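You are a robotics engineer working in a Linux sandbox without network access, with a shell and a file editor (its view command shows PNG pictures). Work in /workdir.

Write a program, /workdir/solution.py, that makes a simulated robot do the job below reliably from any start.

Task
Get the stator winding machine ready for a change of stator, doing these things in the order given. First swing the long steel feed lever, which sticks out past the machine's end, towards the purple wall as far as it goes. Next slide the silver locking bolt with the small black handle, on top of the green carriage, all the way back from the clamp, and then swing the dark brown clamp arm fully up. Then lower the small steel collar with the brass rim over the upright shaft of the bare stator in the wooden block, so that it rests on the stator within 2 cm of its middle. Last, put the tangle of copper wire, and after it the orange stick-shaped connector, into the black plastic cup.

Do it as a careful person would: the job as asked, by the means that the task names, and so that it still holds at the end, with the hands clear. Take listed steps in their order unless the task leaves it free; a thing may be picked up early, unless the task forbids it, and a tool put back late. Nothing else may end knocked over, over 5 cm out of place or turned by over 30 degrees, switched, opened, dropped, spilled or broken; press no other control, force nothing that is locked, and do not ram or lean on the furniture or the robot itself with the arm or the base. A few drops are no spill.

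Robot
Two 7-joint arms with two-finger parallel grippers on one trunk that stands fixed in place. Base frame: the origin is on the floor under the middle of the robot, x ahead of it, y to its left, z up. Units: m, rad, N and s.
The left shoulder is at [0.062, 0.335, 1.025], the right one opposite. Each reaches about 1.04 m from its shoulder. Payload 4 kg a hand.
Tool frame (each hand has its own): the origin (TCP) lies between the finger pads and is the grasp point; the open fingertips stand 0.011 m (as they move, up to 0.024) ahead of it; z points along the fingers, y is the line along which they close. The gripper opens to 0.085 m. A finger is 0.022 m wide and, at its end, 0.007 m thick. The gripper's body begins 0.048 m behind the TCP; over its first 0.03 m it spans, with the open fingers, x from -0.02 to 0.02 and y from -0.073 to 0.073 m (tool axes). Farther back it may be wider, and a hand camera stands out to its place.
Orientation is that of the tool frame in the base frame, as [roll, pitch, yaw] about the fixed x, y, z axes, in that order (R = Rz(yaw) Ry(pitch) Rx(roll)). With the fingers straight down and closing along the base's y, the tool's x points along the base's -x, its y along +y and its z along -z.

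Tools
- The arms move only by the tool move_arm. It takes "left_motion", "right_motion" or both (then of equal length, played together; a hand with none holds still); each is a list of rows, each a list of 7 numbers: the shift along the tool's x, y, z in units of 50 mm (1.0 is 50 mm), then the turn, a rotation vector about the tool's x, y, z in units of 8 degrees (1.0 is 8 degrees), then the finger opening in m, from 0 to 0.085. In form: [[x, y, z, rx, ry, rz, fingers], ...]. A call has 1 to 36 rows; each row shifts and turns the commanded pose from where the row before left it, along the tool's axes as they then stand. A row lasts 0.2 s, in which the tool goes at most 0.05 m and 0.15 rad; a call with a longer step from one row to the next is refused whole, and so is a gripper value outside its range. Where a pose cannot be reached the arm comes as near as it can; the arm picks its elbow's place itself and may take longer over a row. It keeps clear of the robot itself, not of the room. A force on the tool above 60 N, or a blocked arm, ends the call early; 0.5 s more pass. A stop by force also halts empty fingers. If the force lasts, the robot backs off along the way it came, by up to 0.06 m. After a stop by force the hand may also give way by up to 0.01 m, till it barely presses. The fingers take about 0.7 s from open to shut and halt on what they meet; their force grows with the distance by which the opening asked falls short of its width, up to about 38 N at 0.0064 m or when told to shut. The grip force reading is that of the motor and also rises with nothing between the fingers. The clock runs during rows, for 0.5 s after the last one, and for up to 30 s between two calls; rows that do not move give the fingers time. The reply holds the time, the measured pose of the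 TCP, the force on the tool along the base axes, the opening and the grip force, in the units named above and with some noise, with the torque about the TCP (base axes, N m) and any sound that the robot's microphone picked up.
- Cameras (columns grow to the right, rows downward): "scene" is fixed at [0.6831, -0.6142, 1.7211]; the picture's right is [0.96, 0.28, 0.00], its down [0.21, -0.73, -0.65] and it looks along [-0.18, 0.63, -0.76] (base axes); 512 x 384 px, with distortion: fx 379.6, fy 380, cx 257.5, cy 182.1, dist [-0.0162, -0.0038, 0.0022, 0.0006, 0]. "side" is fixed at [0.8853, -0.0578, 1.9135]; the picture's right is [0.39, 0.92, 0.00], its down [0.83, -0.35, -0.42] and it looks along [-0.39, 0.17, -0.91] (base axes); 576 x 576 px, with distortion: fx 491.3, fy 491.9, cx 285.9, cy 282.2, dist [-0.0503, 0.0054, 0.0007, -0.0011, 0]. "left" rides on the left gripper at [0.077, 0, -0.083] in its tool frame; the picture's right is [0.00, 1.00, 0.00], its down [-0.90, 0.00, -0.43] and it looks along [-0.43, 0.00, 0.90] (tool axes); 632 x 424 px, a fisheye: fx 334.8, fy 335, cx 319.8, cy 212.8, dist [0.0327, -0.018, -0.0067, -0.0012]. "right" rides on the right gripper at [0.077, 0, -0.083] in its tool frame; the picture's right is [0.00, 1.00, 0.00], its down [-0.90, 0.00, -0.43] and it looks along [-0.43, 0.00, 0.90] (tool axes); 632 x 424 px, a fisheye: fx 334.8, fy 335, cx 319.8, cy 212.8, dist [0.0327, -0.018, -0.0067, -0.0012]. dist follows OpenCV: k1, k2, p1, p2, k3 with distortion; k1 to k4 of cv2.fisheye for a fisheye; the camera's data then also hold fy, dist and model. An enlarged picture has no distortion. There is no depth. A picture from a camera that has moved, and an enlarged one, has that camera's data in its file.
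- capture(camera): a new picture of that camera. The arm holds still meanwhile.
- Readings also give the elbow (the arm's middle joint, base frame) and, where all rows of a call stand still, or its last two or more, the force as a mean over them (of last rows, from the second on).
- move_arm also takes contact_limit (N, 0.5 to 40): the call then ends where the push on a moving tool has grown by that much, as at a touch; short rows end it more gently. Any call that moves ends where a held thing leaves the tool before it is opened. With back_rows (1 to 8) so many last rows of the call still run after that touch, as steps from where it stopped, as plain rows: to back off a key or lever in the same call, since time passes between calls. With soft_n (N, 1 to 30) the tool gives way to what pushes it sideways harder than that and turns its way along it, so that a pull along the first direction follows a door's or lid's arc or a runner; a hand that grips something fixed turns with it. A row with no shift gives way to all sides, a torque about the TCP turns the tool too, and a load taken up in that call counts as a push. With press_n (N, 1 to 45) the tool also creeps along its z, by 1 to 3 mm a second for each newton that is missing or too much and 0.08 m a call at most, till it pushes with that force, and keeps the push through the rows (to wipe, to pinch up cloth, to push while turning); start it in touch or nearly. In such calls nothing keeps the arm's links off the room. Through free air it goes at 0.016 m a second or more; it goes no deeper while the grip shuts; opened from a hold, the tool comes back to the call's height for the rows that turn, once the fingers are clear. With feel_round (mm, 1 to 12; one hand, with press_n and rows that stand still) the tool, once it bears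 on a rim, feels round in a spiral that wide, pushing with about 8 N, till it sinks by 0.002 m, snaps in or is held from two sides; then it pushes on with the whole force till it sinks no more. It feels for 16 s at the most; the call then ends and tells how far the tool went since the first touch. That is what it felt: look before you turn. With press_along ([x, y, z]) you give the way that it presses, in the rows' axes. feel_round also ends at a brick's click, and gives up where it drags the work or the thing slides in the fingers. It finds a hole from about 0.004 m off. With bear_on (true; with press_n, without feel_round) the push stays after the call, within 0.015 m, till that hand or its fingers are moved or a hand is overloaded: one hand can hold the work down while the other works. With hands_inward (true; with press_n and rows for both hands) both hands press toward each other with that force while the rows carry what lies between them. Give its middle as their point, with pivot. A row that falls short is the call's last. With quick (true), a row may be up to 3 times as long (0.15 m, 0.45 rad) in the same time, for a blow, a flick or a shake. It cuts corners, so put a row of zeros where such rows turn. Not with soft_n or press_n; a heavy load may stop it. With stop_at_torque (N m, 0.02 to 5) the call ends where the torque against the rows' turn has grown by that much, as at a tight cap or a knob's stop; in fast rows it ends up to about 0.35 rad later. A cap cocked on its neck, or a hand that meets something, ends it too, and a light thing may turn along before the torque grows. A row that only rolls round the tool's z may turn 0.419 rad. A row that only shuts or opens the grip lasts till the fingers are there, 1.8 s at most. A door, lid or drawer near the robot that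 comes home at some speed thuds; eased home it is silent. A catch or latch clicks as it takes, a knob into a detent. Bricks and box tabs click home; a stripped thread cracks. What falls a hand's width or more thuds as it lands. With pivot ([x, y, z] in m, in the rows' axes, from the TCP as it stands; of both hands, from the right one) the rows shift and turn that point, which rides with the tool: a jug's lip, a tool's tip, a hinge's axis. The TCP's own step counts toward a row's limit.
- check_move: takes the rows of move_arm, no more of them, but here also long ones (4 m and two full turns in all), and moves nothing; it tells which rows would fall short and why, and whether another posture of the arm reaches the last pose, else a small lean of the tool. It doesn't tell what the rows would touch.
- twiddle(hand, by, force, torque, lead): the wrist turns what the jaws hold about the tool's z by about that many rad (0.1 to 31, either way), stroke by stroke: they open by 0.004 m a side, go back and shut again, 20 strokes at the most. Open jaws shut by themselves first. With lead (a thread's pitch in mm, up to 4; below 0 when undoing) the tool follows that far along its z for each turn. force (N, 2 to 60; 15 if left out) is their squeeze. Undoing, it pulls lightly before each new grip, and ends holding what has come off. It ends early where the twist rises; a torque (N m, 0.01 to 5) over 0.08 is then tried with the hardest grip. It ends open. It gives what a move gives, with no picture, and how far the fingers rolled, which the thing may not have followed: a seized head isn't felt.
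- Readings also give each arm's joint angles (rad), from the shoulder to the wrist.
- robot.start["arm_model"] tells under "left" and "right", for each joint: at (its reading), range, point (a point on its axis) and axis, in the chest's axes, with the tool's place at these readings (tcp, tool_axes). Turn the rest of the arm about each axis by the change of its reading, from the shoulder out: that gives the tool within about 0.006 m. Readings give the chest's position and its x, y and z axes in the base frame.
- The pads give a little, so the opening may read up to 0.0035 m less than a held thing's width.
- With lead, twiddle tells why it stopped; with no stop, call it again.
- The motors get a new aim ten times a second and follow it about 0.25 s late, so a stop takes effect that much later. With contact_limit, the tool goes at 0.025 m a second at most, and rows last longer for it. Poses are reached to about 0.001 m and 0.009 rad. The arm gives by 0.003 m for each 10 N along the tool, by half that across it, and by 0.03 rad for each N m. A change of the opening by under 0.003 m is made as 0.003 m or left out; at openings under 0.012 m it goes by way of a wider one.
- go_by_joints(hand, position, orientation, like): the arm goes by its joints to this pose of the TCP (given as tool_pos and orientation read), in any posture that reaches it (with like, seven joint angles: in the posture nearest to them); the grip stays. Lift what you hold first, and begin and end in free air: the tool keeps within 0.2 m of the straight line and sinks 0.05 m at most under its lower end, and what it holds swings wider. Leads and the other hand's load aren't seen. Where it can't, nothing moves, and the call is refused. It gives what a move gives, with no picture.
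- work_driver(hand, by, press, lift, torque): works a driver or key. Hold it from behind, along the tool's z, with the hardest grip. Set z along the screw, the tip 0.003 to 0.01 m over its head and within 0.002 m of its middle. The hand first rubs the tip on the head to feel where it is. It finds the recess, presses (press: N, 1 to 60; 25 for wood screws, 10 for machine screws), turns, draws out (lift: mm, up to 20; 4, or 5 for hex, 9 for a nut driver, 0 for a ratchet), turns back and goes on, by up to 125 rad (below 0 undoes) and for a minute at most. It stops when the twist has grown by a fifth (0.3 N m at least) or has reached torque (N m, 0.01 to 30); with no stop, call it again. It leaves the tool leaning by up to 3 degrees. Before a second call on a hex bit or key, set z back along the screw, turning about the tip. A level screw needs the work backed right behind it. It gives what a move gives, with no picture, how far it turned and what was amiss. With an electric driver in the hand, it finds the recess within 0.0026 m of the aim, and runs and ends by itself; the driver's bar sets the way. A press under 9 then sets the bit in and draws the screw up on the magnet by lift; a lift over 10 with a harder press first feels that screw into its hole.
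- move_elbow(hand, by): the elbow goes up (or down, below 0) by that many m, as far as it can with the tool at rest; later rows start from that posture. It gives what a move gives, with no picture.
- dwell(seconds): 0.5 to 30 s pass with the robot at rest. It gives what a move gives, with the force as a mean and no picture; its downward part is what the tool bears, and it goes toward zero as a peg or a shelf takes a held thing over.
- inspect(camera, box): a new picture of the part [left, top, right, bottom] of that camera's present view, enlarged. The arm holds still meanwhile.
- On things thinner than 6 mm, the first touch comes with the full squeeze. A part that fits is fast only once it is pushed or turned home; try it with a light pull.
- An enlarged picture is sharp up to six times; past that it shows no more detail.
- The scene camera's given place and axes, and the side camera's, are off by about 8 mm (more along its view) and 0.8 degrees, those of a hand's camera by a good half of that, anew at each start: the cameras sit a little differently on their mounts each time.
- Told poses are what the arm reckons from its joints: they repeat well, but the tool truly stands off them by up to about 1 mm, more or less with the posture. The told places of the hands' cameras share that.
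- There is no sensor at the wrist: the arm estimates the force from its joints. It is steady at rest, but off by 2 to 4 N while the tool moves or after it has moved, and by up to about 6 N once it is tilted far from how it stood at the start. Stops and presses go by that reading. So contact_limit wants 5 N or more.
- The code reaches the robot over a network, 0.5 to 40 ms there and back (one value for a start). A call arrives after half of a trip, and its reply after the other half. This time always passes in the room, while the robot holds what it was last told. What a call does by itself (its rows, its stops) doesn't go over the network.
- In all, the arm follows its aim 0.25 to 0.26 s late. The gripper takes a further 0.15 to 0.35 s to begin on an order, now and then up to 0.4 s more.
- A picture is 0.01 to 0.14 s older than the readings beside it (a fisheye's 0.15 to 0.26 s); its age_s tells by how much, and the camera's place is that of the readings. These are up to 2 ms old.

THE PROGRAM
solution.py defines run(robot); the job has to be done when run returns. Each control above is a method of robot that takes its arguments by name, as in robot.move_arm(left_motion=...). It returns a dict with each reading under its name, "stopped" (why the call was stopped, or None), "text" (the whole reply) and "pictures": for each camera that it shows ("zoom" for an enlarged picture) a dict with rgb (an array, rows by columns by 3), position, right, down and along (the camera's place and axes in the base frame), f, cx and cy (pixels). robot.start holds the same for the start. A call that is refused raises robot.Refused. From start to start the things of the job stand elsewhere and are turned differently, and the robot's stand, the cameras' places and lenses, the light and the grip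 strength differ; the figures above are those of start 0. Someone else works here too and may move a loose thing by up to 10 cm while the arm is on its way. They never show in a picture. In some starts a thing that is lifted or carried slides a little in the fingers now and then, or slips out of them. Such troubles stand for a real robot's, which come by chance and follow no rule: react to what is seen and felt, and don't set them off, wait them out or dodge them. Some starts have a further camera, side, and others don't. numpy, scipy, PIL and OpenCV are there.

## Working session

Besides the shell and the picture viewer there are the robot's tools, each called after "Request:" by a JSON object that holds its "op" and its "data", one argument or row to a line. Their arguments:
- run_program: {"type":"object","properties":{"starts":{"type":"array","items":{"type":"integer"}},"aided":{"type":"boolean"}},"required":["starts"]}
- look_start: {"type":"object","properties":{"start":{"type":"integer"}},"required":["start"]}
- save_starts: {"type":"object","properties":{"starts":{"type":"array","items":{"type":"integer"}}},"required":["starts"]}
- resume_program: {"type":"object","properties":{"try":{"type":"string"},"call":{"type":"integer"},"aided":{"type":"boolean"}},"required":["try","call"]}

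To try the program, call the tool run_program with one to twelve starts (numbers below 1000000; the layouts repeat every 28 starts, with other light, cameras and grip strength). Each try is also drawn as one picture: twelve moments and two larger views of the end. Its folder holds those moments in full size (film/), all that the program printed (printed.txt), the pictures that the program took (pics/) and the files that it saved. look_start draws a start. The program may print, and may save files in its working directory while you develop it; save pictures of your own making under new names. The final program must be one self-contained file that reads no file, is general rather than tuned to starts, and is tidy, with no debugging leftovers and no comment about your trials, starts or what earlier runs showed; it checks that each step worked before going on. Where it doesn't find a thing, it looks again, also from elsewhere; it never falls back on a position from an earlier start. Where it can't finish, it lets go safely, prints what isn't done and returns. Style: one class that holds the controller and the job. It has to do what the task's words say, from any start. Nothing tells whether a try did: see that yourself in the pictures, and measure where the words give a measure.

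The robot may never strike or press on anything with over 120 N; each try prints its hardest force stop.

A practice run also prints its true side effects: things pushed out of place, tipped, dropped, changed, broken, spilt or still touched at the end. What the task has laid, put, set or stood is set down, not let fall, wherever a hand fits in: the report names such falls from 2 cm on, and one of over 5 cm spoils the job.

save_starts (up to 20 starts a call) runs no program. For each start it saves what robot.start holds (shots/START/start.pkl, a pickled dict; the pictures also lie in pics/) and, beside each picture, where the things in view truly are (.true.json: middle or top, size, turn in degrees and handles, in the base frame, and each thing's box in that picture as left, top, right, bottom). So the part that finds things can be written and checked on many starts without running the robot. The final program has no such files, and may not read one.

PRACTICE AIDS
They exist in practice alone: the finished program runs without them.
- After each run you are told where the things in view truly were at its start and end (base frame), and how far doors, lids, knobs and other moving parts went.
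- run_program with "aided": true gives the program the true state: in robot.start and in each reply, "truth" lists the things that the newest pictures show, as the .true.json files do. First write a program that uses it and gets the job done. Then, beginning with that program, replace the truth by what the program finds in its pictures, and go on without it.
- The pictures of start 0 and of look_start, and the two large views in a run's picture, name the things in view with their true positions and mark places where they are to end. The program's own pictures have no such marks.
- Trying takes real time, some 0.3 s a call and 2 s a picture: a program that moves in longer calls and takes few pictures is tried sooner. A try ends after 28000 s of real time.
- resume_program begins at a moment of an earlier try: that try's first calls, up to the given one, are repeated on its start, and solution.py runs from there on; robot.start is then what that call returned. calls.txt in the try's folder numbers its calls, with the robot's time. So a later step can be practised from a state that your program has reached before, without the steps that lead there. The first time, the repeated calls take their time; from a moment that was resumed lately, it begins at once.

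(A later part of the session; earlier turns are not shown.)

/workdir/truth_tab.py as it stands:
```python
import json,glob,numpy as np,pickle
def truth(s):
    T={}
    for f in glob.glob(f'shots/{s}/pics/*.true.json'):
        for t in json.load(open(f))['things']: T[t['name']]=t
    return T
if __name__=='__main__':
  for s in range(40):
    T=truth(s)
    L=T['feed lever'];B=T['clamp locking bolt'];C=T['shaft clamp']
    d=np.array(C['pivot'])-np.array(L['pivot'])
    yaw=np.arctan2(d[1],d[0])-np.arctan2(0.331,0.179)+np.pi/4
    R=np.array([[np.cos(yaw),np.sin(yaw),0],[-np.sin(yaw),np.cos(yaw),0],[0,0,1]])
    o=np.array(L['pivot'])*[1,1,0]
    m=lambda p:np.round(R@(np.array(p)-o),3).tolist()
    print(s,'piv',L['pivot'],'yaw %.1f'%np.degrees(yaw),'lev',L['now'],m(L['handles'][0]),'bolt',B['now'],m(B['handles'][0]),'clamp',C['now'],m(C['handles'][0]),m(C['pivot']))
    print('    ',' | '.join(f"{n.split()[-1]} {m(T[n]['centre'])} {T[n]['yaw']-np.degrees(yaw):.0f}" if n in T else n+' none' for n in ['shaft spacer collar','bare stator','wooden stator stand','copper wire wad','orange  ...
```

```bash
cd /workdir && ls && cat p_head.py
```

```text
cal_left.pkl
cal_right.pkl
cam.py
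e1.py
e2.py
e3.py
e4.py
kin.py
lib.py
mont.py
ortho.py
p_head.py
p_plan.py
pics
runs
shots
solution.py
start0
t1.py
t2.py
truth_tab.py
v
"""Make the stator winding machine ready for a change of stator.

The hand cameras calibrate themselves from a few overlapping pictures, a model of the
machine is fitted to those pictures, and every move is planned against that model.

Machine frame: the origin lies on the machine's bed under the feed lever's pivot, u runs
along the push rod towards the carriage, v away from the purple wall, and w up.
A hand's pose is six numbers: the TCP (base frame), the lean of the fingers from straight
down (a heading times an angle), and the heading of the side that carries the camera.
"""
import itertools
from types import SimpleNamespace

import cv2
import numpy as np
from scipy import ndimage
from scipy.spatial.transform import Rotation

HANDS = ("left", "right")
UP = np.array([0.0, 0.0, 1.0])
FINGERS_DOWN = np.diag([1.0, -1.0, -1.0])
CAMERA_PLACE = np.array([0.077, 0.0, -0.083])
CAMERA_ALONG = np.array([-0.43, 0.0, 0.903])
FULL_OPEN = 0.085

# The machine's dimensions, in the machine frame.
BED_HEIGHT = 0.85
BED = ((-0.109, 0.45), (-0.213, 0.282))
LEVER_HEIGHT, LEVER_GRIP, LEVER_LENGTH, LEVER_WIDTH = 0.082, 0.26, 0.30, 0.022
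LEVER_IN, LEVER_OUT = np.radians([152.0, 208.0])
CARRIAGE_TRAVEL = 0.07
BOLT_PEG, BOLT_TRAVEL, BOLT_GUIDE_TOP = np.array([0.2335, 0.1075, 0.21]), 0.055, 0.197
CLAMP_HINGE, CLAMP_RADIUS = np.array([0.291, 0.146, 0.168]), 0.0485
CLAMP_DOWN, CLAMP_UP = np.radians([8.3, 123.3])
PEG_WIDTH = 0.012
FIXED_BLOCKS = (
    ((-0.098, 0.165), (-0.105, 0.024), (0.0, 0.068)),  # lever pedestal
    ((-0.048, 0.02), (-0.04, 0.078), (0.068, 0.089)),  # lever plate
    ((-0.075, -0.04), (-0.05, 0.01), (0.068, 0.089)),
    ((-0.048, -0.019), (0.053, 0.097), (0.04, 0.07)),  # yoke
    ((0.085, 0.133), (0.05, 0.10), (0.0, 0.082)),  # push rod guide
    ((0.21, 0.45), (0.005, 0.145), (0.0, 0.024)),  # rails
    ((0.225, 0.35), (0.03, 0.116), (0.0, 0.165)),  # carriage
    ((0.238, 0.262), (0.097, 0.118), (0.0, BOLT_GUIDE_TOP)),  # bolt post
    ((0.295, 0.33), (0.11, 0.162), (0.0, 0.135)),  # bracket
    ((0.28, 0.345), (0.205, 0.268), (0.0, 0.012)),  # rod rest
    ((0.275, 0.355), (0.212, 0.242), (0.0, 0.038)),
    ((0.39, 0.5), (0.22, 0.25), (0.0, 0.06)),  # foot of the guard
    ((0.45, 1.2), (-0.12, 0.15), (0.0, 0.29)),  # wire guides and flyer
    ((0.48, 1.2), (-0.15, 0.32), (-0.3, 0.48)),  # guard and controls
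    ((0.03, 0.33), (-0.21, -0.115), (0.0, 0.28)),  # varnish bottles
    ((0.07, 0.15), (-0.1, -0.02), (0.0, 0.11)),  # bearings
    ((0.295, 0.335), (-0.08, -0.04), (0.0, 0.14)),  # oil bottle
    ((-1.0, 1.5), (-0.5, -0.27), (-0.85, 1.5)),  # wall
)
FIXED_RODS = (
    ((-0.02, 0.075, 0.055), (0.24, 0.075, 0.055), 0.01),  # push rod
    ((0.246, 0.226, 0.033), (0.372, 0.226, 0.033), 0.005),  # rod on its rest
    ((0.41, 0.235, 0.03), (0.46, 0.14, 0.25), 0.012),  # wire guide
)

# The loose things.
STAND_SIZE = np.array([0.16, 0.12, 0.10])
STATOR_RADIUS, STATOR_FACE, HUB_TOP, SHAFT_TOP, SHAFT_RADIUS = 0.076, 0.118, 0.129, 0.204, 0.0075
COLLAR_HEIGHT, COLLAR_RADIUS, RIM_RADIUS, RIM_HEIGHT = 0.030, 0.0125, 0.017, 0.006
CUP_HEIGHT, CUP_RADIUS, CUP_FOOT_RADIUS, CUP_FLOOR = 0.04, 0.046, 0.038, 0.004
WIRE_HEIGHT = 0.011
CONNECTOR_LENGTH, CONNECTOR_RADIUS = 0.066, 0.0065


class Unfinished(Exception):
    """A step of the job can't be done."""


def unit(vector):
    return vector / (np.linalg.norm(vector, axis=-1, keepdims=True) + 1e-12)


def wrap(angle):
    return (angle + np.pi) % (2 * np.pi) - np.pi


def level(heading):
    """Level unit vectors with these headings."""
    return np.stack([np.cos(heading), np.sin(heading), np.zeros_like(heading)], -1)


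def bearing(vector):
    return np.arctan2(vector[..., 1], vector[..., 0])


def turn(rotvec):
    """Rotation matrices of rotation vectors, for any leading shape."""
    rotvec = np.asarray(rotvec, float)
    return Rotation.from_rotvec(rotvec.reshape(-1, 3)).as_matrix().reshape(rotvec.shape + (3,))


def grid(*axes):
    """All combinations of the values given for each column."""
    return np.array(list(itertools.product(*axes)), float)


def axes_of(pose):
    """The tool axes (as columns) of poses."""
    swing = np.stack([pose[..., 4], -pose[..., 3], np.zeros(pose.shape[:-1])], -1)
    return turn(swing) @ turn(pose[..., 5:6] * UP) @ FINGERS_DOWN


def pose_of(place, axes):
    """Poses from TCP places and tool axes."""
    along = axes[..., 2]
    lean = unit(along[..., :2]) * np.arccos(np.clip(-along[..., 2:], -1, 1))
    pose = np.zeros(np.broadcast_shapes(np.shape(place)[:-1], along.shape[:-1]) + (6,))
    pose[..., :3], pose[..., 3:5] = place, lean
    rest = FINGERS_DOWN @ np.swapaxes(axes_of(pose), -1, -2) @ axes
    pose[..., 5] = bearing(rest[..., 0])
    return pose


def leaning(heading, tilt, spin=0.0):
    """Tool axes with the fingers tilted towards a heading; without spin the camera is on top."""
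    heading, tilt, spin = np.broadcast_arrays(heading, tilt, spin)
    return (turn(heading[..., None] * UP) @ turn(tilt[..., None] * [0, -1, 0])
            @ FINGERS_DOWN @ turn(spin[..., None] * UP))


def shifted(pose, shift):
    return pose + np.concatenate([shift, np.zeros_like(shift)], -1)


def between(poses, step=0.015, angle=0.1):
    """A path through poses, filled in with short steps."""
    path = [poses[0]]
    for start, end in zip(poses, poses[1:]):
        change = end - start
        count = max(np.linalg.norm(change[:3]) / step, np.linalg.norm(change[3:]) / angle)
        path.extend(np.linspace(start, end, int(np.ceil(count)) + 1)[1:])


def finger_tip(opening):
    """How far the fingertips stand ahead of the TCP at an opening."""
    return -0.033 + np.sqrt(0.0575 ** 2 - (opening / 2 - 0.0055) ** 2)


def hand_balls(opening):
    """The hand as balls in the tool frame: x, y, z and radius."""
    half, tip = opening / 2, finger_tip(opening)
    crank = np.arccos((half - 0.0055) / 0.0575) - 0.99
    knuckle = np.array([half + 0.0257, tip - 0.051])
    links = (((half + 0.0037, tip - 0.0037), (half + 0.0037, tip - 0.02), 0.0073, 0.0042),
             ((half + 0.006, tip - 0.025), (half + 0.0077, tip - 0.0445), 0.007, 0.006),
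             ((half + 0.014, tip - 0.046), knuckle, 0.007, 0.0075),
             (knuckle, (0.0306 + 0.0317 * np.cos(crank), -0.0835 + 0.0317 * np.sin(crank)), 0.007, 0.0075),
             ((half + 0.0077, tip - 0.0445), (0.0132, -0.0775), 0.013, 0.007))
    balls = [(x * across, side * y, z, radius)
             for start, end, across, radius in links for y, z in np.linspace(start, end, 3)
             for side in (-1, 1) for x in (-1, 1)]
    balls += [(0, y, -0.08, 0.021) for y in (-0.025, 0, 0.025)]
    balls += [(0, 0, z, 0.043) for z in (-0.11, -0.135)]
    balls += [(0, 0, z, 0.05) for z in np.arange(-0.17, -0.33, -0.035)]
    balls += [(0.083, 0, -0.096, 0.024), (0.055, 0, -0.11, 0.02)]
    balls += [(0.058, y, -0.157, 0.025) for y in (-0.028, 0, 0.028)]
    return np.array(balls)


def block_distance(points, bounds):
    bounds = np.asarray(bounds)
    out = np.maximum(bounds[:, 0] - points, points - bounds[:, 1])
    return np.linalg.norm(np.maximum(out, 0), axis=-1) + np.minimum(out.max(-1), 0)


def rod_distance(points, start, end, radius):
    start, span = np.asarray(start), np.subtract(end, start)
    share = np.clip((points - start) @ span / (span @ span), 0, 1)
    return np.linalg.norm(points - start - share[..., None] * span, axis=-1) - radius


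def drum_distance(points, foot, height, radius, wall=None):
    """Distance from an upright drum, or from its wall; radius is a pair: at the foot and the top."""
    rise = points[..., 2] - foot[2]
    out = np.linalg.norm(points[..., :2] - foot[:2], axis=-1) - np.interp(rise, (0, height), radius)
    if wall:
        out = np.abs(out) - wall / 2
    over = np.maximum(rise - height, -rise)
    return np.hypot(np.maximum(out, 0), np.maximum(over, 0)) + np.minimum(np.maximum(out, over), 0)
```

```bash
cd /workdir && cat p_plan.py && cat t2.py
```

```text
    # ----- The model of the workplace -----

    def to_base(self, points):
        return np.asarray(points, float) @ self.machine.axes.T + self.machine.origin

    def to_machine(self, points):
        return (points - self.machine.origin) @ self.machine.axes

    def free_space(self, points, spare):
        """How far points (base frame) are from everything known, but for the things to spare."""
        local = self.to_machine(points)
        gaps = [block_distance(local, bounds) for bounds in FIXED_BLOCKS]
        gaps += [rod_distance(local, *rod) for rod in FIXED_RODS]
        gaps.append(block_distance(local, BED + ((-BED_HEIGHT, 0.0),)) + (0.008 if "bed" in spare else 0))
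        if "lever" not in spare:
            way = level(self.machine.lever)
            gaps.append(rod_distance(local, 0.06 * way + LEVER_HEIGHT * UP,
                                     LEVER_LENGTH * way + LEVER_HEIGHT * UP, LEVER_WIDTH / 2))
        if "pegs" not in spare:
            gaps.append(block_distance(local, ((0.17, 0.42), (0.095, 0.152), (0.165, 0.223))))
        for name, thing in self.things.items():
            if name in spare:
                continue
            if name == "stator":
                half = STAND_SIZE / 2
                gaps.append(block_distance((points - thing.place - half[2] * UP) @ turn(thing.heading * UP),
                                           np.stack([-half, half], 1)))
                gaps.append(drum_distance(points, thing.place + STAND_SIZE[2] * UP,
                                          STATOR_FACE + 0.004 - STAND_SIZE[2], (STATOR_RADIUS,) * 2))
                if "shaft" not in spare:
                    gaps.append(drum_distance(points, thing.place, SHAFT_TOP, (SHAFT_RADIUS,) * 2))
            elif name == "cup":
                gaps.append(drum_distance(points, thing.place, CUP_HEIGHT, (CUP_FOOT_RADIUS, CUP_RADIUS), 0.004))
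            elif name == "collar":
                gaps.append(np.linalg.norm(points - thing.place, axis=-1) - 0.02)
        return np.min(gaps, 0)

    def clearance(self, poses, opening, spare=(), load=None):
        """The least gap between the hand (and its load, as balls) and its surroundings at poses."""
        balls = hand_balls(opening) if load is None else np.vstack([hand_balls(opening), load])
        points = poses[..., None, :3] + balls[:, :3] @ np.swapaxes(axes_of(poses), -1, -2)
        return (self.free_space(points, spare) - balls[:, 3]).min(-1)

    def reach(self, hand, poses):
        """What the arm has to spare at poses, in metres; below zero they are out of its reach."""
        arm = self.arms[hand]
        along = axes_of(poses)[..., 2]
        span = poses[..., :3] - arm.wrist * along - arm.shoulder
        length, out = np.linalg.norm(span, axis=-1), np.linalg.norm(span[..., :2], axis=-1)
        bend = np.arccos(np.clip((length ** 2 + arm.fore ** 2 - arm.upper ** 2) / (2 * length * arm.fore), -1, 1))
        slope = np.arctan2(span[..., 2], out) - bend
        forearm = level(bearing(span)) * np.cos(slope)[..., None] + np.sin(slope)[..., None] * UP
        wrist_bend = np.arccos(np.clip((forearm * along).sum(-1), -1, 1))
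        roll = np.abs(poses[..., 5] - bearing(span))
        return np.min([arm.upper + arm.fore - 0.008 - length, out - 0.2,
                       0.25 * (arm.bend_limit - 0.04 - wrist_bend), 0.1 * (2.5 - roll)], 0)

    def route(self, hand, goal, opening, spare=(), load=None):
        """A short path with good clearance from where the hand is to a goal."""
        start, shoulder = self.aim[hand], self.arms[hand].shoulder
        ends = np.array([start, goal])
        inward = -level(bearing(ends[:, :3] - shoulder))
        aside = level(bearing(goal - start) + np.pi / 2)
        options = [[start, goal]]
        for height, pull, swerve in grid((0.0, 0.13, 0.17, 0.22, 0.27, 0.32), (0, 0.05, 0.12), (0, -0.08, 0.08)):
            rise = np.maximum(self.machine.origin[2] + height - ends[:, 2:3], 0)
            first, last = shifted(ends, rise * UP + pull * inward)
            options.append([start, first, shifted((first + last) / 2, swerve * aside), last, goal])
        options.sort(key=lambda stops: np.linalg.norm(np.diff(stops, axis=0)[:, :3], axis=1).sum())
        at_ends = self.clearance(ends, opening, spare, load) - 0.002
        best, best_lack = None, np.inf
        for stops in options:
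            path = between(stops)
            stretch = min(0.0, self.reach(hand, ends).min()) - self.reach(hand, path).min()
            if stretch > 0:
                continue
            from_ends = np.linalg.norm(path[:, None, :3] - ends[:, :3], axis=-1)
            wanted = np.minimum(0.025, (at_ends + 0.2 * from_ends).min(1))
            gaps = self.clearance(path, opening, spare, load)
            lack = (wanted - gaps).max()
            if lack <= 0:
                return stops[1:]
            if lack < best_lack and gaps.min() > min(0.004, at_ends.min()):
                best, best_lack = stops[1:], lack
        return best

    def grasps(self, hand, name):
        """Ways to take a thing, the best first: each with its pose, hover pose and opening."""
        thing = self.things[name]
        tilts = np.radians(np.arange(-20, 61, 5))
        if name == "collar":
            headings, floor, top, width = np.radians(np.arange(0, 360, 10)), RIM_HEIGHT + 0.002, COLLAR_HEIGHT, 0.025
            foot, liked_tilt, slides = thing.place - COLLAR_HEIGHT / 2 * UP, 0.5, (0,)
            tilts = tilts[(tilts > 0.15) & (tilts < 0.8)]
        elif name == "wire":
            headings, floor, top, width = np.radians(np.arange(0, 360, 10)), 0.0015, WIRE_HEIGHT, 0.022
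            foot, liked_tilt, slides = thing.place - WIRE_HEIGHT / 2 * UP, 0.15, (0,)
        else:
            headings = thing.heading + np.radians([0, -8, 8, 180, 172, 188])
            floor, top, width = 0.0015, 2 * CONNECTOR_RADIUS, 2 * CONNECTOR_RADIUS
            foot, liked_tilt, slides = thing.place - CONNECTOR_RADIUS * UP, 0.2, (0, -0.008, 0.008)
        heading, tilt, slide, slant = grid(headings, tilts, slides, (0, 1)).T
        axes = leaning(heading, tilt)
        pad = grid(np.linspace(-0.011, 0.011, 12), (0,), finger_tip(width) - np.linspace(0, 0.037, 19))
        pad = pad @ np.swapaxes(axes, 1, 2)
        rise = floor - pad[..., 2].min(1)
        touching = (pad[..., 2] + rise[:, None] < top)[..., None]
        middle = (pad * touching).sum(1) / touching.sum(1)
        places = foot + slide[:, None] * level(thing.heading) - middle * [1, 1, 0] + rise[:, None] * UP
        poses = pose_of(places, axes)
        back = np.where(slant[:, None] > 0, -axes[..., 2], UP)
        steps = np.array([0, 0.015, 0.03, 0.05, 0.08])
        ways = shifted(poses[:, None], steps[:, None] * back[:, None])
        reach = self.reach(hand, ways).min(1)
        opening = {"collar": 0.042, "wire": 0.044, "connector": 0.028}[name]
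        ok = reach > 0
        gap = np.full(len(poses), -1.0)
        if ok.any():
            gap[ok] = self.clearance(ways[ok], opening, (name, "bed")).min(1)
        askew = np.abs(np.sin(heading - thing.heading)) if name != "collar" else 0
        merit = (np.minimum(gap, 0.009) + 0.15 * np.minimum(reach, 0.03) - 0.006 * np.abs(tilt - liked_tilt)
                 - 0.005 * askew - 0.15 * np.abs(slide) - 0.0004 * slant
                 - 0.0004 * np.abs(poses[:, 5] - bearing(foot - self.arms[hand].shoulder)))
        return [SimpleNamespace(hand=hand, pose=poses[k], hover=ways[k, -1], opening=opening, width=width,
                                merit=merit[k], gap=gap[k], reach=reach[k], tilt=tilt[k], heading=heading[k])
                for k in np.argsort(-merit) if gap[k] > 0.001]

    def cup_drops(self, hand, name, axes, centre, way, width):
        """Ways to lay a thing in the cup, the best first; it is held with these tool axes, at a
        centre (tool frame), and lies along a level way."""
        cup = self.things["cup"].place
        half = CONNECTOR_LENGTH / 2 - 0.004 if name == "connector" else 0.008
        radius = CONNECTOR_RADIUS if name == "connector" else WIRE_HEIGHT / 2
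        load = np.array([np.append(centre + k * half * (way @ axes), radius) for k in (-1, 0, 1)])
        spots = np.vstack([np.zeros(3), (0.006 if name == "connector" else 0.014) * level(np.arange(6) * np.pi / 3)])
        yaw, pitch, roll, spot = grid(np.radians(np.arange(0, 360, 15)), np.radians([0, -12, 12, -24, 24]),
                                      np.radians([0, -15, 15]), range(len(spots))).T
        new = (turn(yaw[:, None] * UP) @ turn(pitch[:, None] * np.cross(UP, way)) @ turn(roll[:, None] * way) @ axes)
        balls = np.vstack([load, hand_balls(width + 0.01)[:12]])
        lowest = ((balls[:, :3] @ np.swapaxes(new, 1, 2))[..., 2] - balls[:, 3]).min(1)
        under = WIRE_HEIGHT if name == "connector" else 0.0
        places = cup + spots[spot.astype(int)] - (new @ centre) * [1, 1, 0]
        places[:, 2] += CUP_FLOOR + under + 0.002 - lowest
        fall = (places + new @ centre)[:, 2] - cup[2] - CUP_FLOOR - radius
        poses = pose_of(places, new)
        ways = shifted(poses[:, None], np.array([0, 0.02, 0.045, 0.07])[:, None] * UP)
        reach = self.reach(hand, ways).min(1)
        ok = reach > 0
        gap = np.full(len(poses), -1.0)
        if ok.any():
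            gap[ok] = self.clearance(ways[ok], width + 0.01, (name, "bed"), load).min(1)
        merit = (np.minimum(gap, 0.007) + 0.15 * np.minimum(reach, 0.02) - 0.2 * fall
                 - 0.001 * (np.abs(roll) + np.abs(pitch)) - 0.0003 * (spot > 0)
                 - 0.0004 * np.abs(poses[:, 5] - bearing(cup - self.arms[hand].shoulder)))
        return [SimpleNamespace(pose=poses[k], hover=ways[k, -1], load=load, merit=merit[k], gap=gap[k],
                                reach=reach[k], fall=fall[k], par=np.degrees([yaw[k], pitch[k], roll[k]]), spot=spot[k])
                for k in np.argsort(-merit) if gap[k] > 0.001]
import pickle,time,sys
src=open('p_head.py').read()+'''
class W:
    def __init__(self,start):
        self.arms={}
        for hand in HANDS:
            m=start['arm_model'][hand];j=np.array(m['point'])
            d=lambda a,b:np.linalg.norm(np.subtract(a,b))
            self.arms[hand]=SimpleNamespace(shoulder=j[1]+start['chest position'],upper=d(j[3],j[1]),fore=d(j[5],j[3]),wrist=d(m['tcp'],j[5]),bend_limit=m['range'][5][1])
'''+open('p_plan.py').read()
exec(src)
from truth_tab import truth
np.set_printoptions(suppress=True,precision=3,linewidth=200)
def world(s):
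    T=truth(s)
    if 'fan canopy' not in T:T['fan canopy']={'centre':T['canopy black']['top']}
    w=W(pickle.load(open(f'shots/{s}/start.pkl','rb')))
    w.machine=SimpleNamespace(origin=np.array(T['feed lever']['pivot'][:2]+[0.85]),axes=turn(np.pi/4*UP),lever=LEVER_OUT)
    th=lambda n,z=None,dy=0:SimpleNamespace(place=np.array(T[n]['centre'][:2]+[z or T[n]['centre'][2]]),heading=np.radians(T[n].get('yaw',0)+dy))
    w.things=dict(stator=th('wooden stator stand',0.85),cup=th('fan canopy',0.85),collar=th('shaft spacer collar'),wire=th('copper wire wad'),connector=th('orange lead connector',0.8565,90))
    return w
if __name__=='__main__':
  for s in range(28):
    w=world(s);out=f'{s:2d}'
    for name in('collar','wire','connector'):
        for hand in HANDS:
            G=w.grasps(hand,name)
            if not G:continue
            g=G[0];out+=f' | {name[:4]} {hand[0]} h{wrap(g.heading-np.pi/4)*57.3:.0f} t{g.tilt*57.3:.0f} g{g.gap*1e3:.0f} r{g.reach*1e3:.0f}'
            if name!='collar':
                A=axes_of(g.pose);D=w.cup_drops(hand,name,A,(w.things[name].place-g.pose[:3])@A,level(w.things[name].heading),g.width)
                out+=f' -> g{D[0].gap*1e3:.0f} r{D[0].reach*1e3:.0f} f{D[0].fall*1e3:.0f} {wrap(np.radians(D[0].par[0])+g.heading-np.pi/4)*57.3:.0f},{D[0].par[1]:.0f},{D[0].par[2]:.0f}' if D else ' -> none'
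        if name=='collar':del w.things['collar']
    print(out,flush=True)
```

```bash
cd /workdir && cat lib.py && cat cam.py && cat ortho.py && cat e4.py && cat truth_tab.py && cat mont.py
```

```text
import numpy as np, cv2, pickle
from scipy.spatial.transform import Rotation as Rot
def pose(r,h):
    return np.array(r[h+'_tool_pos']),Rot.from_euler('xyz',r[h+'_orientation']).as_matrix()
def down(yaw,tilt=0.):
    """fingers down, camera side towards -heading; tilt>0 points fingers along heading"""
    R0=np.diag([-1.,1,-1])
    return Rot.from_euler('z',yaw).as_matrix()@Rot.from_euler('y',-tilt).as_matrix()@R0
def rows_to(p0,R0,p1,R1,grip,step=0.04,turn=0.13,nmin=1):
    rv=Rot.from_matrix(R0.T@R1).as_rotvec()
    n=int(max(nmin,np.ceil(np.linalg.norm(p1-p0)/step),np.ceil(np.linalg.norm(rv)/turn)))
    rows=[];R=R0.copy();dR=Rot.from_rotvec(rv/n).as_matrix()
    for i in range(n):
        rows.append([*(R.T@(p1-p0)/n/0.05),*(rv/n/np.radians(8)),grip]);R=R@dR
    return [[float(x) for x in r] for r in rows]
class X:
    def __init__(s,robot):
        s.robot=robot;s.r=robot.start;s.n=0
        s.grip={h:s.r[h+'_opening'] for h in('left','right')}
    def go(s,h,p,R=None,grip=None,step=0.04,turn=0.13,nmin=1,**kw):
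        p0,R0=pose(s.r,h)
        if R is None:R=R0
        if grip is not None:s.grip[h]=grip
        rows=rows_to(p0,R0,np.array(p,float),R,s.grip[h],step,turn,nmin)
        for i in range(0,len(rows),36):
            s.r=s.robot.move_arm(**{h+'_motion':rows[i:i+36]},**kw)
            if s.r['stopped']:break
        p1,R1=pose(s.r,h)
        print('go',h,np.round(p,4),'err',np.round((p1-p)*1000,1),'%.3f'%np.linalg.norm(Rot.from_matrix(R.T@R1).as_rotvec()),'F',s.r[h+'_ft_force'],'open',s.r[h+'_opening'],s.r[h+'_gripper_force'],str(s.r['stopped'])[:40],s.r.get('heard'),'t',s.r['time_s'],'q',s.r[h+'_joint angles'],list(s.r.get('pictures',{})))
        return s.r
    def snap(s,cam,name=None):
        r=s.robot.capture(camera=cam);s.n+=1
        p=r['pictures'][cam]
        pickle.dump(p,open(f'p{s.n:02d}_{name or cam}.pkl','wb'))
        return p
    def zoom(s,cam,box,name=None):
        r=s.robot.inspect(camera=cam,box=[int(b) for b in box]);s.n+=1
        p=r['pictures']['zoom']
        pickle.dump(p,open(f'p{s.n:02d}_{name or cam}z.pkl','wb'))
        return p
def frame(h,t=0.,spin=0.):
    h,t,spin=np.radians([h,t,spin])
    return Rot.from_euler('z',h).as_matrix()@Rot.from_euler('y',-t).as_matrix()@np.diag([1.,-1,-1])@Rot.from_euler('z',spin).as_matrix()
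def path_rows(p0,R0,poses,grip,step=0.04,turn=0.13):
    rows=[]
    for p,R in poses:
        rows+=rows_to(p0,R0,np.array(p,float),R,grip,step,turn);p0,R0=np.array(p,float),R
    return rows
def _path(s,h,poses,grip=None,step=0.04,turn=0.13,**kw):
    p0,R0=pose(s.r,h)
    if grip is not None:s.grip[h]=grip
    rows=path_rows(p0,R0,poses,s.grip[h],step,turn)
    for i in range(0,len(rows),36):
        s.r=s.robot.move_arm(**{h+'_motion':rows[i:i+36]},**kw)
        if s.r['stopped']:break
    p1,R1=pose(s.r,h);p,R=poses[-1]
    print('path',h,np.round(p,4),'err',np.round((p1-p)*1000,1),'%.3f'%np.linalg.norm(Rot.from_matrix(R.T@R1).as_rotvec()),'F',s.r[h+'_ft_force'],'open',s.r[h+'_opening'],s.r[h+'_gripper_force'],str(s.r['stopped'])[:40],s.r.get('heard'),'t',s.r['time_s'],'q',s.r[h+'_joint angles'])
    return s.r
X.path=_path
def _snap(s,cam,name=None):
    if cam in('left','right'):s.r=s.robot.dwell(seconds=0.5)
    r=s.robot.capture(camera=cam);s.n+=1
    p=dict(r['pictures'][cam]);p['truth']=r.get('truth')
    if cam in('left','right'):p['tool']=pose(s.r,cam);p['opening']=s.r[cam+'_opening']
    pickle.dump(p,open(f'p{s.n:02d}_{name or cam}.pkl','wb'))
    return p
X.snap=_snap
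import numpy as np,cv2,pickle,glob,itertools
from scipy.spatial.transform import Rotation as Rot
from scipy.optimize import least_squares
class View:
    def __init__(s,p,mount=None):
        s.p=p;s.rgb=p['rgb'];s.f=np.array([p['f'],p.get('fy',p['f'])]);s.c=np.array([p['cx'],p['cy']])
        s.model=p.get('model','pinhole');s.k=np.array(p.get('dist',[0]*5),float)
        s.R0=Rot.from_matrix(np.array([p['right'],p['down'],p['along']]).T).as_matrix();s.t0=np.array(p['position'])
        s.set(np.zeros(6) if mount is None else mount)
    def set(s,m):
        s.R=s.R0@Rot.from_rotvec(m[3:]).as_matrix();s.t=s.t0+s.R0@m[:3]
    def local(s,px):
        d=(np.asarray(px,float)-s.c)/s.f;r=np.linalg.norm(d,axis=-1,keepdims=True)+1e-12;k=s.k
        if s.model=='fisheye':
            th=r.copy()
            for _ in range(8):th=r/(1+k[0]*th**2+k[1]*th**4+k[2]*th**6+k[3]*th**8)
            return np.concatenate([d/r*np.sin(th),np.cos(th)],-1)
        u=d.copy()
        for _ in range(6):
            r2=(u**2).sum(-1,keepdims=True);u=d/(1+k[0]*r2+k[1]*r2**2)
        v=np.concatenate([u,np.ones_like(r)],-1);return v/np.linalg.norm(v,axis=-1,keepdims=True)
    def ray(s,px):return s.local(px)@s.R.T
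    def project(s,X):
        c=(np.asarray(X,float)-s.t)@s.R;k=s.k
        if s.model=='fisheye':
            r=np.linalg.norm(c[...,:2],axis=-1,keepdims=True)+1e-12;th=np.minimum(np.arctan2(r,c[...,2:]),1.3)
            return c[...,:2]/r*th*(1+k[0]*th**2+k[1]*th**4+k[2]*th**6+k[3]*th**8)*s.f+s.c
        u=c[...,:2]/c[...,2:];r2=(u**2).sum(-1,keepdims=True)
        return u*(1+k[0]*r2+k[1]*r2**2)*s.f+s.c
    def on(s,px,z):
        d=s.ray(px);return s.t+d*((z-s.t[2])/d[...,2:])
def tri(obs):
    A=np.zeros((3,3));b=np.zeros(3)
    for v,px in obs:
        d=v.ray(px);P=np.eye(3)-np.outer(d,d);A+=P;b+=P@v.t
    X=np.linalg.solve(A,b)
    return X,[float(np.round(np.linalg.norm(v.project(X)-px),1)) for v,px in obs]
sift=cv2.SIFT_create(1500,contrastThreshold=0.012)
def feats(v):
    g=cv2.cvtColor(v.rgb,cv2.COLOR_RGB2GRAY)
    k,d=sift.detectAndCompute(g,None)
    v.kp=np.array([p.pt for p in k])-0.25;v.sz=np.array([p.size for p in k]);v.des=np.sqrt(d/d.sum(1,keepdims=True));v.loc=v.local(v.kp)
def matches(a,b):
    S=a.des@b.des.T
    da,db=a.loc@a.R.T,b.loc@b.R.T;t=b.t-a.t
    n=np.cross(t,da);n/=np.linalg.norm(n,axis=1,keepdims=True)
    S[abs(n@db.T)>0.05]=0
    j=S.argmax(1);i=np.arange(len(j));best=S[i,j];mut=S.argmax(0)[j]==i
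    S[i,j]=0;sec=S.max(1)
    ok=mut&(best>0.88)&(np.sqrt(np.maximum(2-2*best,0))<0.8*np.sqrt(2-2*sec))&(a.sz<10)&(b.sz[j]<10)
    return i[ok],j[ok]
def calibrate(V,verbose=True):
    for v in V:
        if not hasattr(v,'kp'):feats(v)
    pairs=[]
    for (ia,a),(ib,b) in itertools.combinations(enumerate(V),2):
        if np.linalg.norm(a.t-b.t)<0.015:continue
        i,j=matches(a,b)
        if len(i)>=8:pairs.append((ia,ib,a.loc[i],b.loc[j]))
    if verbose:print('pairs',len(pairs),sum(len(p[2]) for p in pairs))
    def res(x,raw=False):
        P=[]
        for k,v in enumerate(V):
            e=x[6+6*k:12+6*k]
            P.append((v.R0@Rot.from_rotvec(x[3:6]+e[3:]).as_matrix(),v.t0+v.R0@(x[:3]+e[:3])))
        out=[]
        for ia,ib,la,lb in pairs:
            da,db=la@P[ia][0].T,lb@P[ib][0].T;t=P[ib][1]-P[ia][1]
            na,nb=np.cross(t,da),np.cross(t,db)
            out.append((na*db).sum(1)/np.sqrt((na**2).sum(1)+(nb**2).sum(1))*335)
        r=np.concatenate(out)
        if raw:return r
        r=np.sign(r)*np.sqrt(np.log1p((r/sc)**2))*sc/0.4
        return np.r_[r,x[:3]/0.004,x[3:6]/0.008,(x[6:].reshape(-1,6)/np.array([3e-4]*3+[8e-4]*3)).ravel()]
    x=np.zeros(6+6*len(V))
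    for sc in (4,1.5,0.6):
        sol=least_squares(res,x,x_scale=1e-3,max_nfev=15);x=sol.x
    r=res(x,True);C=np.linalg.inv(sol.jac.T@sol.jac)
    if verbose:print('mount',np.round(x[:6]*1000,2),'sd',np.round(np.sqrt(np.diag(C))[:6]*1000,2),'med',np.median(abs(r)),'inl',(abs(r)<1).mean(),'view dev',np.round(x[6:].reshape(-1,6).std(0)*1000,2))
    for k,v in enumerate(V):v.set(x[:6]+x[6+6*k:12+6*k])
    return x[:6]
def load(run,cam):
    return [View(pickle.load(open(f,'rb'))) for f in sorted(glob.glob(f'runs/{run}/p*_{cam}.pkl'))]
if __name__=='__main__':
    import time
    for cam in('left','right'):
        V=load('006_start0',cam)[:10];t=time.time()
        m=calibrate(V);print(time.time()-t)
        pickle.dump([(v.R,v.t) for v in V],open(f'cal_{cam}.pkl','wb'))
        for sub in (V[:5],V[-6:]):
            for v in sub:v.set(np.zeros(6))
            calibrate(sub)
from cam import *
c=np.sqrt(.5)
def MM(o):
    return lambda P:np.asarray(P,float)@np.array([[c,c,0],[-c,c,0],[0,0,1]])+np.array([o[0],o[1],0])
def Minv(o):
    return lambda P:(np.asarray(P,float)-np.array([o[0],o[1],0]))@np.array([[c,c,0],[-c,c,0],[0,0,1]]).T
def ortho(v,M,plane,val,ra,rb,res=0.0005,grid=0.01):
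    """plane 'z': cols=u rows=-v ; plane 'v': cols=u rows=-z ; plane 'u': cols=v rows=-z"""
    a=np.arange(ra[0],ra[1],res);b=np.arange(rb[1],rb[0],-res);A,B=np.meshgrid(a,b);C=np.full_like(A,val)
    P={'z':(A,B,C),'v':(A,C,B),'u':(C,A,B)}[plane]
    px=v.project(M(np.stack(P,-1))).astype(np.float32)
    im=cv2.remap(v.rgb[...,::-1].copy(),px[...,0],px[...,1],cv2.INTER_CUBIC)
    im=(255*(im/255.)**0.75).astype(np.uint8)
    if grid:
        for g in np.arange(np.ceil(ra[0]/grid),ra[1]/grid):
            x=int(round((g*grid-ra[0])/res))
            for h in np.arange(np.ceil(rb[0]/grid),rb[1]/grid):
                y=int(round((rb[1]-h*grid)/res));cv2.circle(im,(x,y),1 if (g%5 or h%5) else 2,(0,255,255) if (g%5 or h%5) else (0,0,255),-1)
                if g%5==0 and h%5==0:cv2.putText(im,'%d,%d'%(round(g*grid*1000),round(h*grid*1000)),(x+3,y-3),0,0.35,(255,255,255),1)
    return im
def cal(run,cam):
    V=load(run,cam)
    for v,(R,t) in zip(V,pickle.load(open(f'cal_{cam}.pkl','rb'))):v.R,v.t=R,t
    return V
def run(robot):
    x=X(robot)
    o=np.array([0.682,-0.1165,0]);c=np.sqrt(.5)
    M=lambda u,v,z:o+np.array([c*(u-v),c*(u+v),z])
    x.r=robot.dwell(seconds=0.5)
    C=lambda a,v=0.147:M(0.291+0.0485*np.cos(np.radians(a+8.3)),v,1.018+0.0485*np.sin(np.radians(a+8.3)))
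    Rr=lambda a:Rot.from_rotvec(np.array([c,-c,0])*np.radians(a+8.3-90)).as_matrix()@frame(-45,90)
    x.go('left',M(0.3,0.21,1.08),frame(-45,75),grip=0.03)
    x.go('left',C(0,0.21),Rr(20));x.snap('left')
    x.go('left',C(0),Rr(20),contact_limit=8);x.snap('left')
    x.go('left',C(0),Rr(20),grip=0.018)
    p0,_=pose(x.r,'left');cur=(C(0),Rr(20))
    for a in list(range(5,41,5))+list(range(50,111,10))+[115,120,125,130]:
        nxt=(C(a),Rr(20+a*0.7))
        x.r=robot.move_arm(left_motion=rows_to(*cur,*nxt,0.018),contact_limit=35);cur=nxt
        p,_=pose(x.r,'left');F=np.array(x.r['left_ft_force']);e=(p-nxt[0])*1000
        print(a,'err uvz',np.round([c*(e[0]+e[1]),c*(e[1]-e[0]),e[2]],1),'F',np.round([c*(F[0]+F[1]),c*(F[1]-F[0]),F[2]],1),x.r['stopped'],x.r.get('heard'),x.r['left_joint angles'])
        if x.r['stopped'] or np.linalg.norm(F)>35:break
    x.snap('left')
    x.r=robot.move_arm(left_motion=rows_to(*cur,C(a-12),cur[1],0.03))
    x.go('left',C(a-12,0.21));x.snap('left')
    x.snap('side');x.snap('scene')
import json,glob,numpy as np,pickle
def truth(s):
    T={}
    for f in glob.glob(f'shots/{s}/pics/*.true.json'):
        for t in json.load(open(f))['things']: T[t['name']]=t
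    return T
if __name__=='__main__':
  for s in range(40):
    T=truth(s)
    L=T['feed lever'];B=T['clamp locking bolt'];C=T['shaft clamp']
    d=np.array(C['pivot'])-np.array(L['pivot'])
    yaw=np.arctan2(d[1],d[0])-np.arctan2(0.331,0.179)+np.pi/4
    R=np.array([[np.cos(yaw),np.sin(yaw),0],[-np.sin(yaw),np.cos(yaw),0],[0,0,1]])
    o=np.array(L['pivot'])*[1,1,0]
    m=lambda p:np.round(R@(np.array(p)-o),3).tolist()
    print(s,'piv',L['pivot'],'yaw %.1f'%np.degrees(yaw),'lev',L['now'],m(L['handles'][0]),'bolt',B['now'],m(B['handles'][0]),'clamp',C['now'],m(C['handles'][0]),m(C['pivot']))
    print('    ',' | '.join(f"{n.split()[-1]} {m(T[n]['centre'])} {T[n]['yaw']-np.degrees(yaw):.0f}" if n in T else n+' none' for n in ['shaft spacer collar','bare stator','wooden stator stand','copper wire wad','orange lead connector','fan canopy']))
import sys,cv2,numpy as np
def mont(files,out,cols=3,scale=1.0,labels=None):
    ims=[cv2.imread(f) if isinstance(f,str) else f for f in files]
    ims=[cv2.resize(i,None,fx=scale,fy=scale,interpolation=cv2.INTER_AREA if scale<1 else cv2.INTER_CUBIC) for i in ims]
    h=max(i.shape[0] for i in ims);w=max(i.shape[1] for i in ims)
    rows=(len(ims)+cols-1)//cols
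    M=np.zeros((rows*h,cols*w,3),np.uint8)
    for k,i in enumerate(ims):
        y,x=k//cols*h,k%cols*w
        M[y:y+i.shape[0],x:x+i.shape[1]]=i
        l=labels[k] if labels else (files[k][-32:] if isinstance(files[k],str) else str(k))
        cv2.putText(M,str(l),(x+3,y+14),0,0.45,(0,255,255),1)
    cv2.imwrite(out,M)
if __name__=='__main__':
    mont(sys.argv[4:],sys.argv[1],int(sys.argv[2]),float(sys.argv[3]))
```

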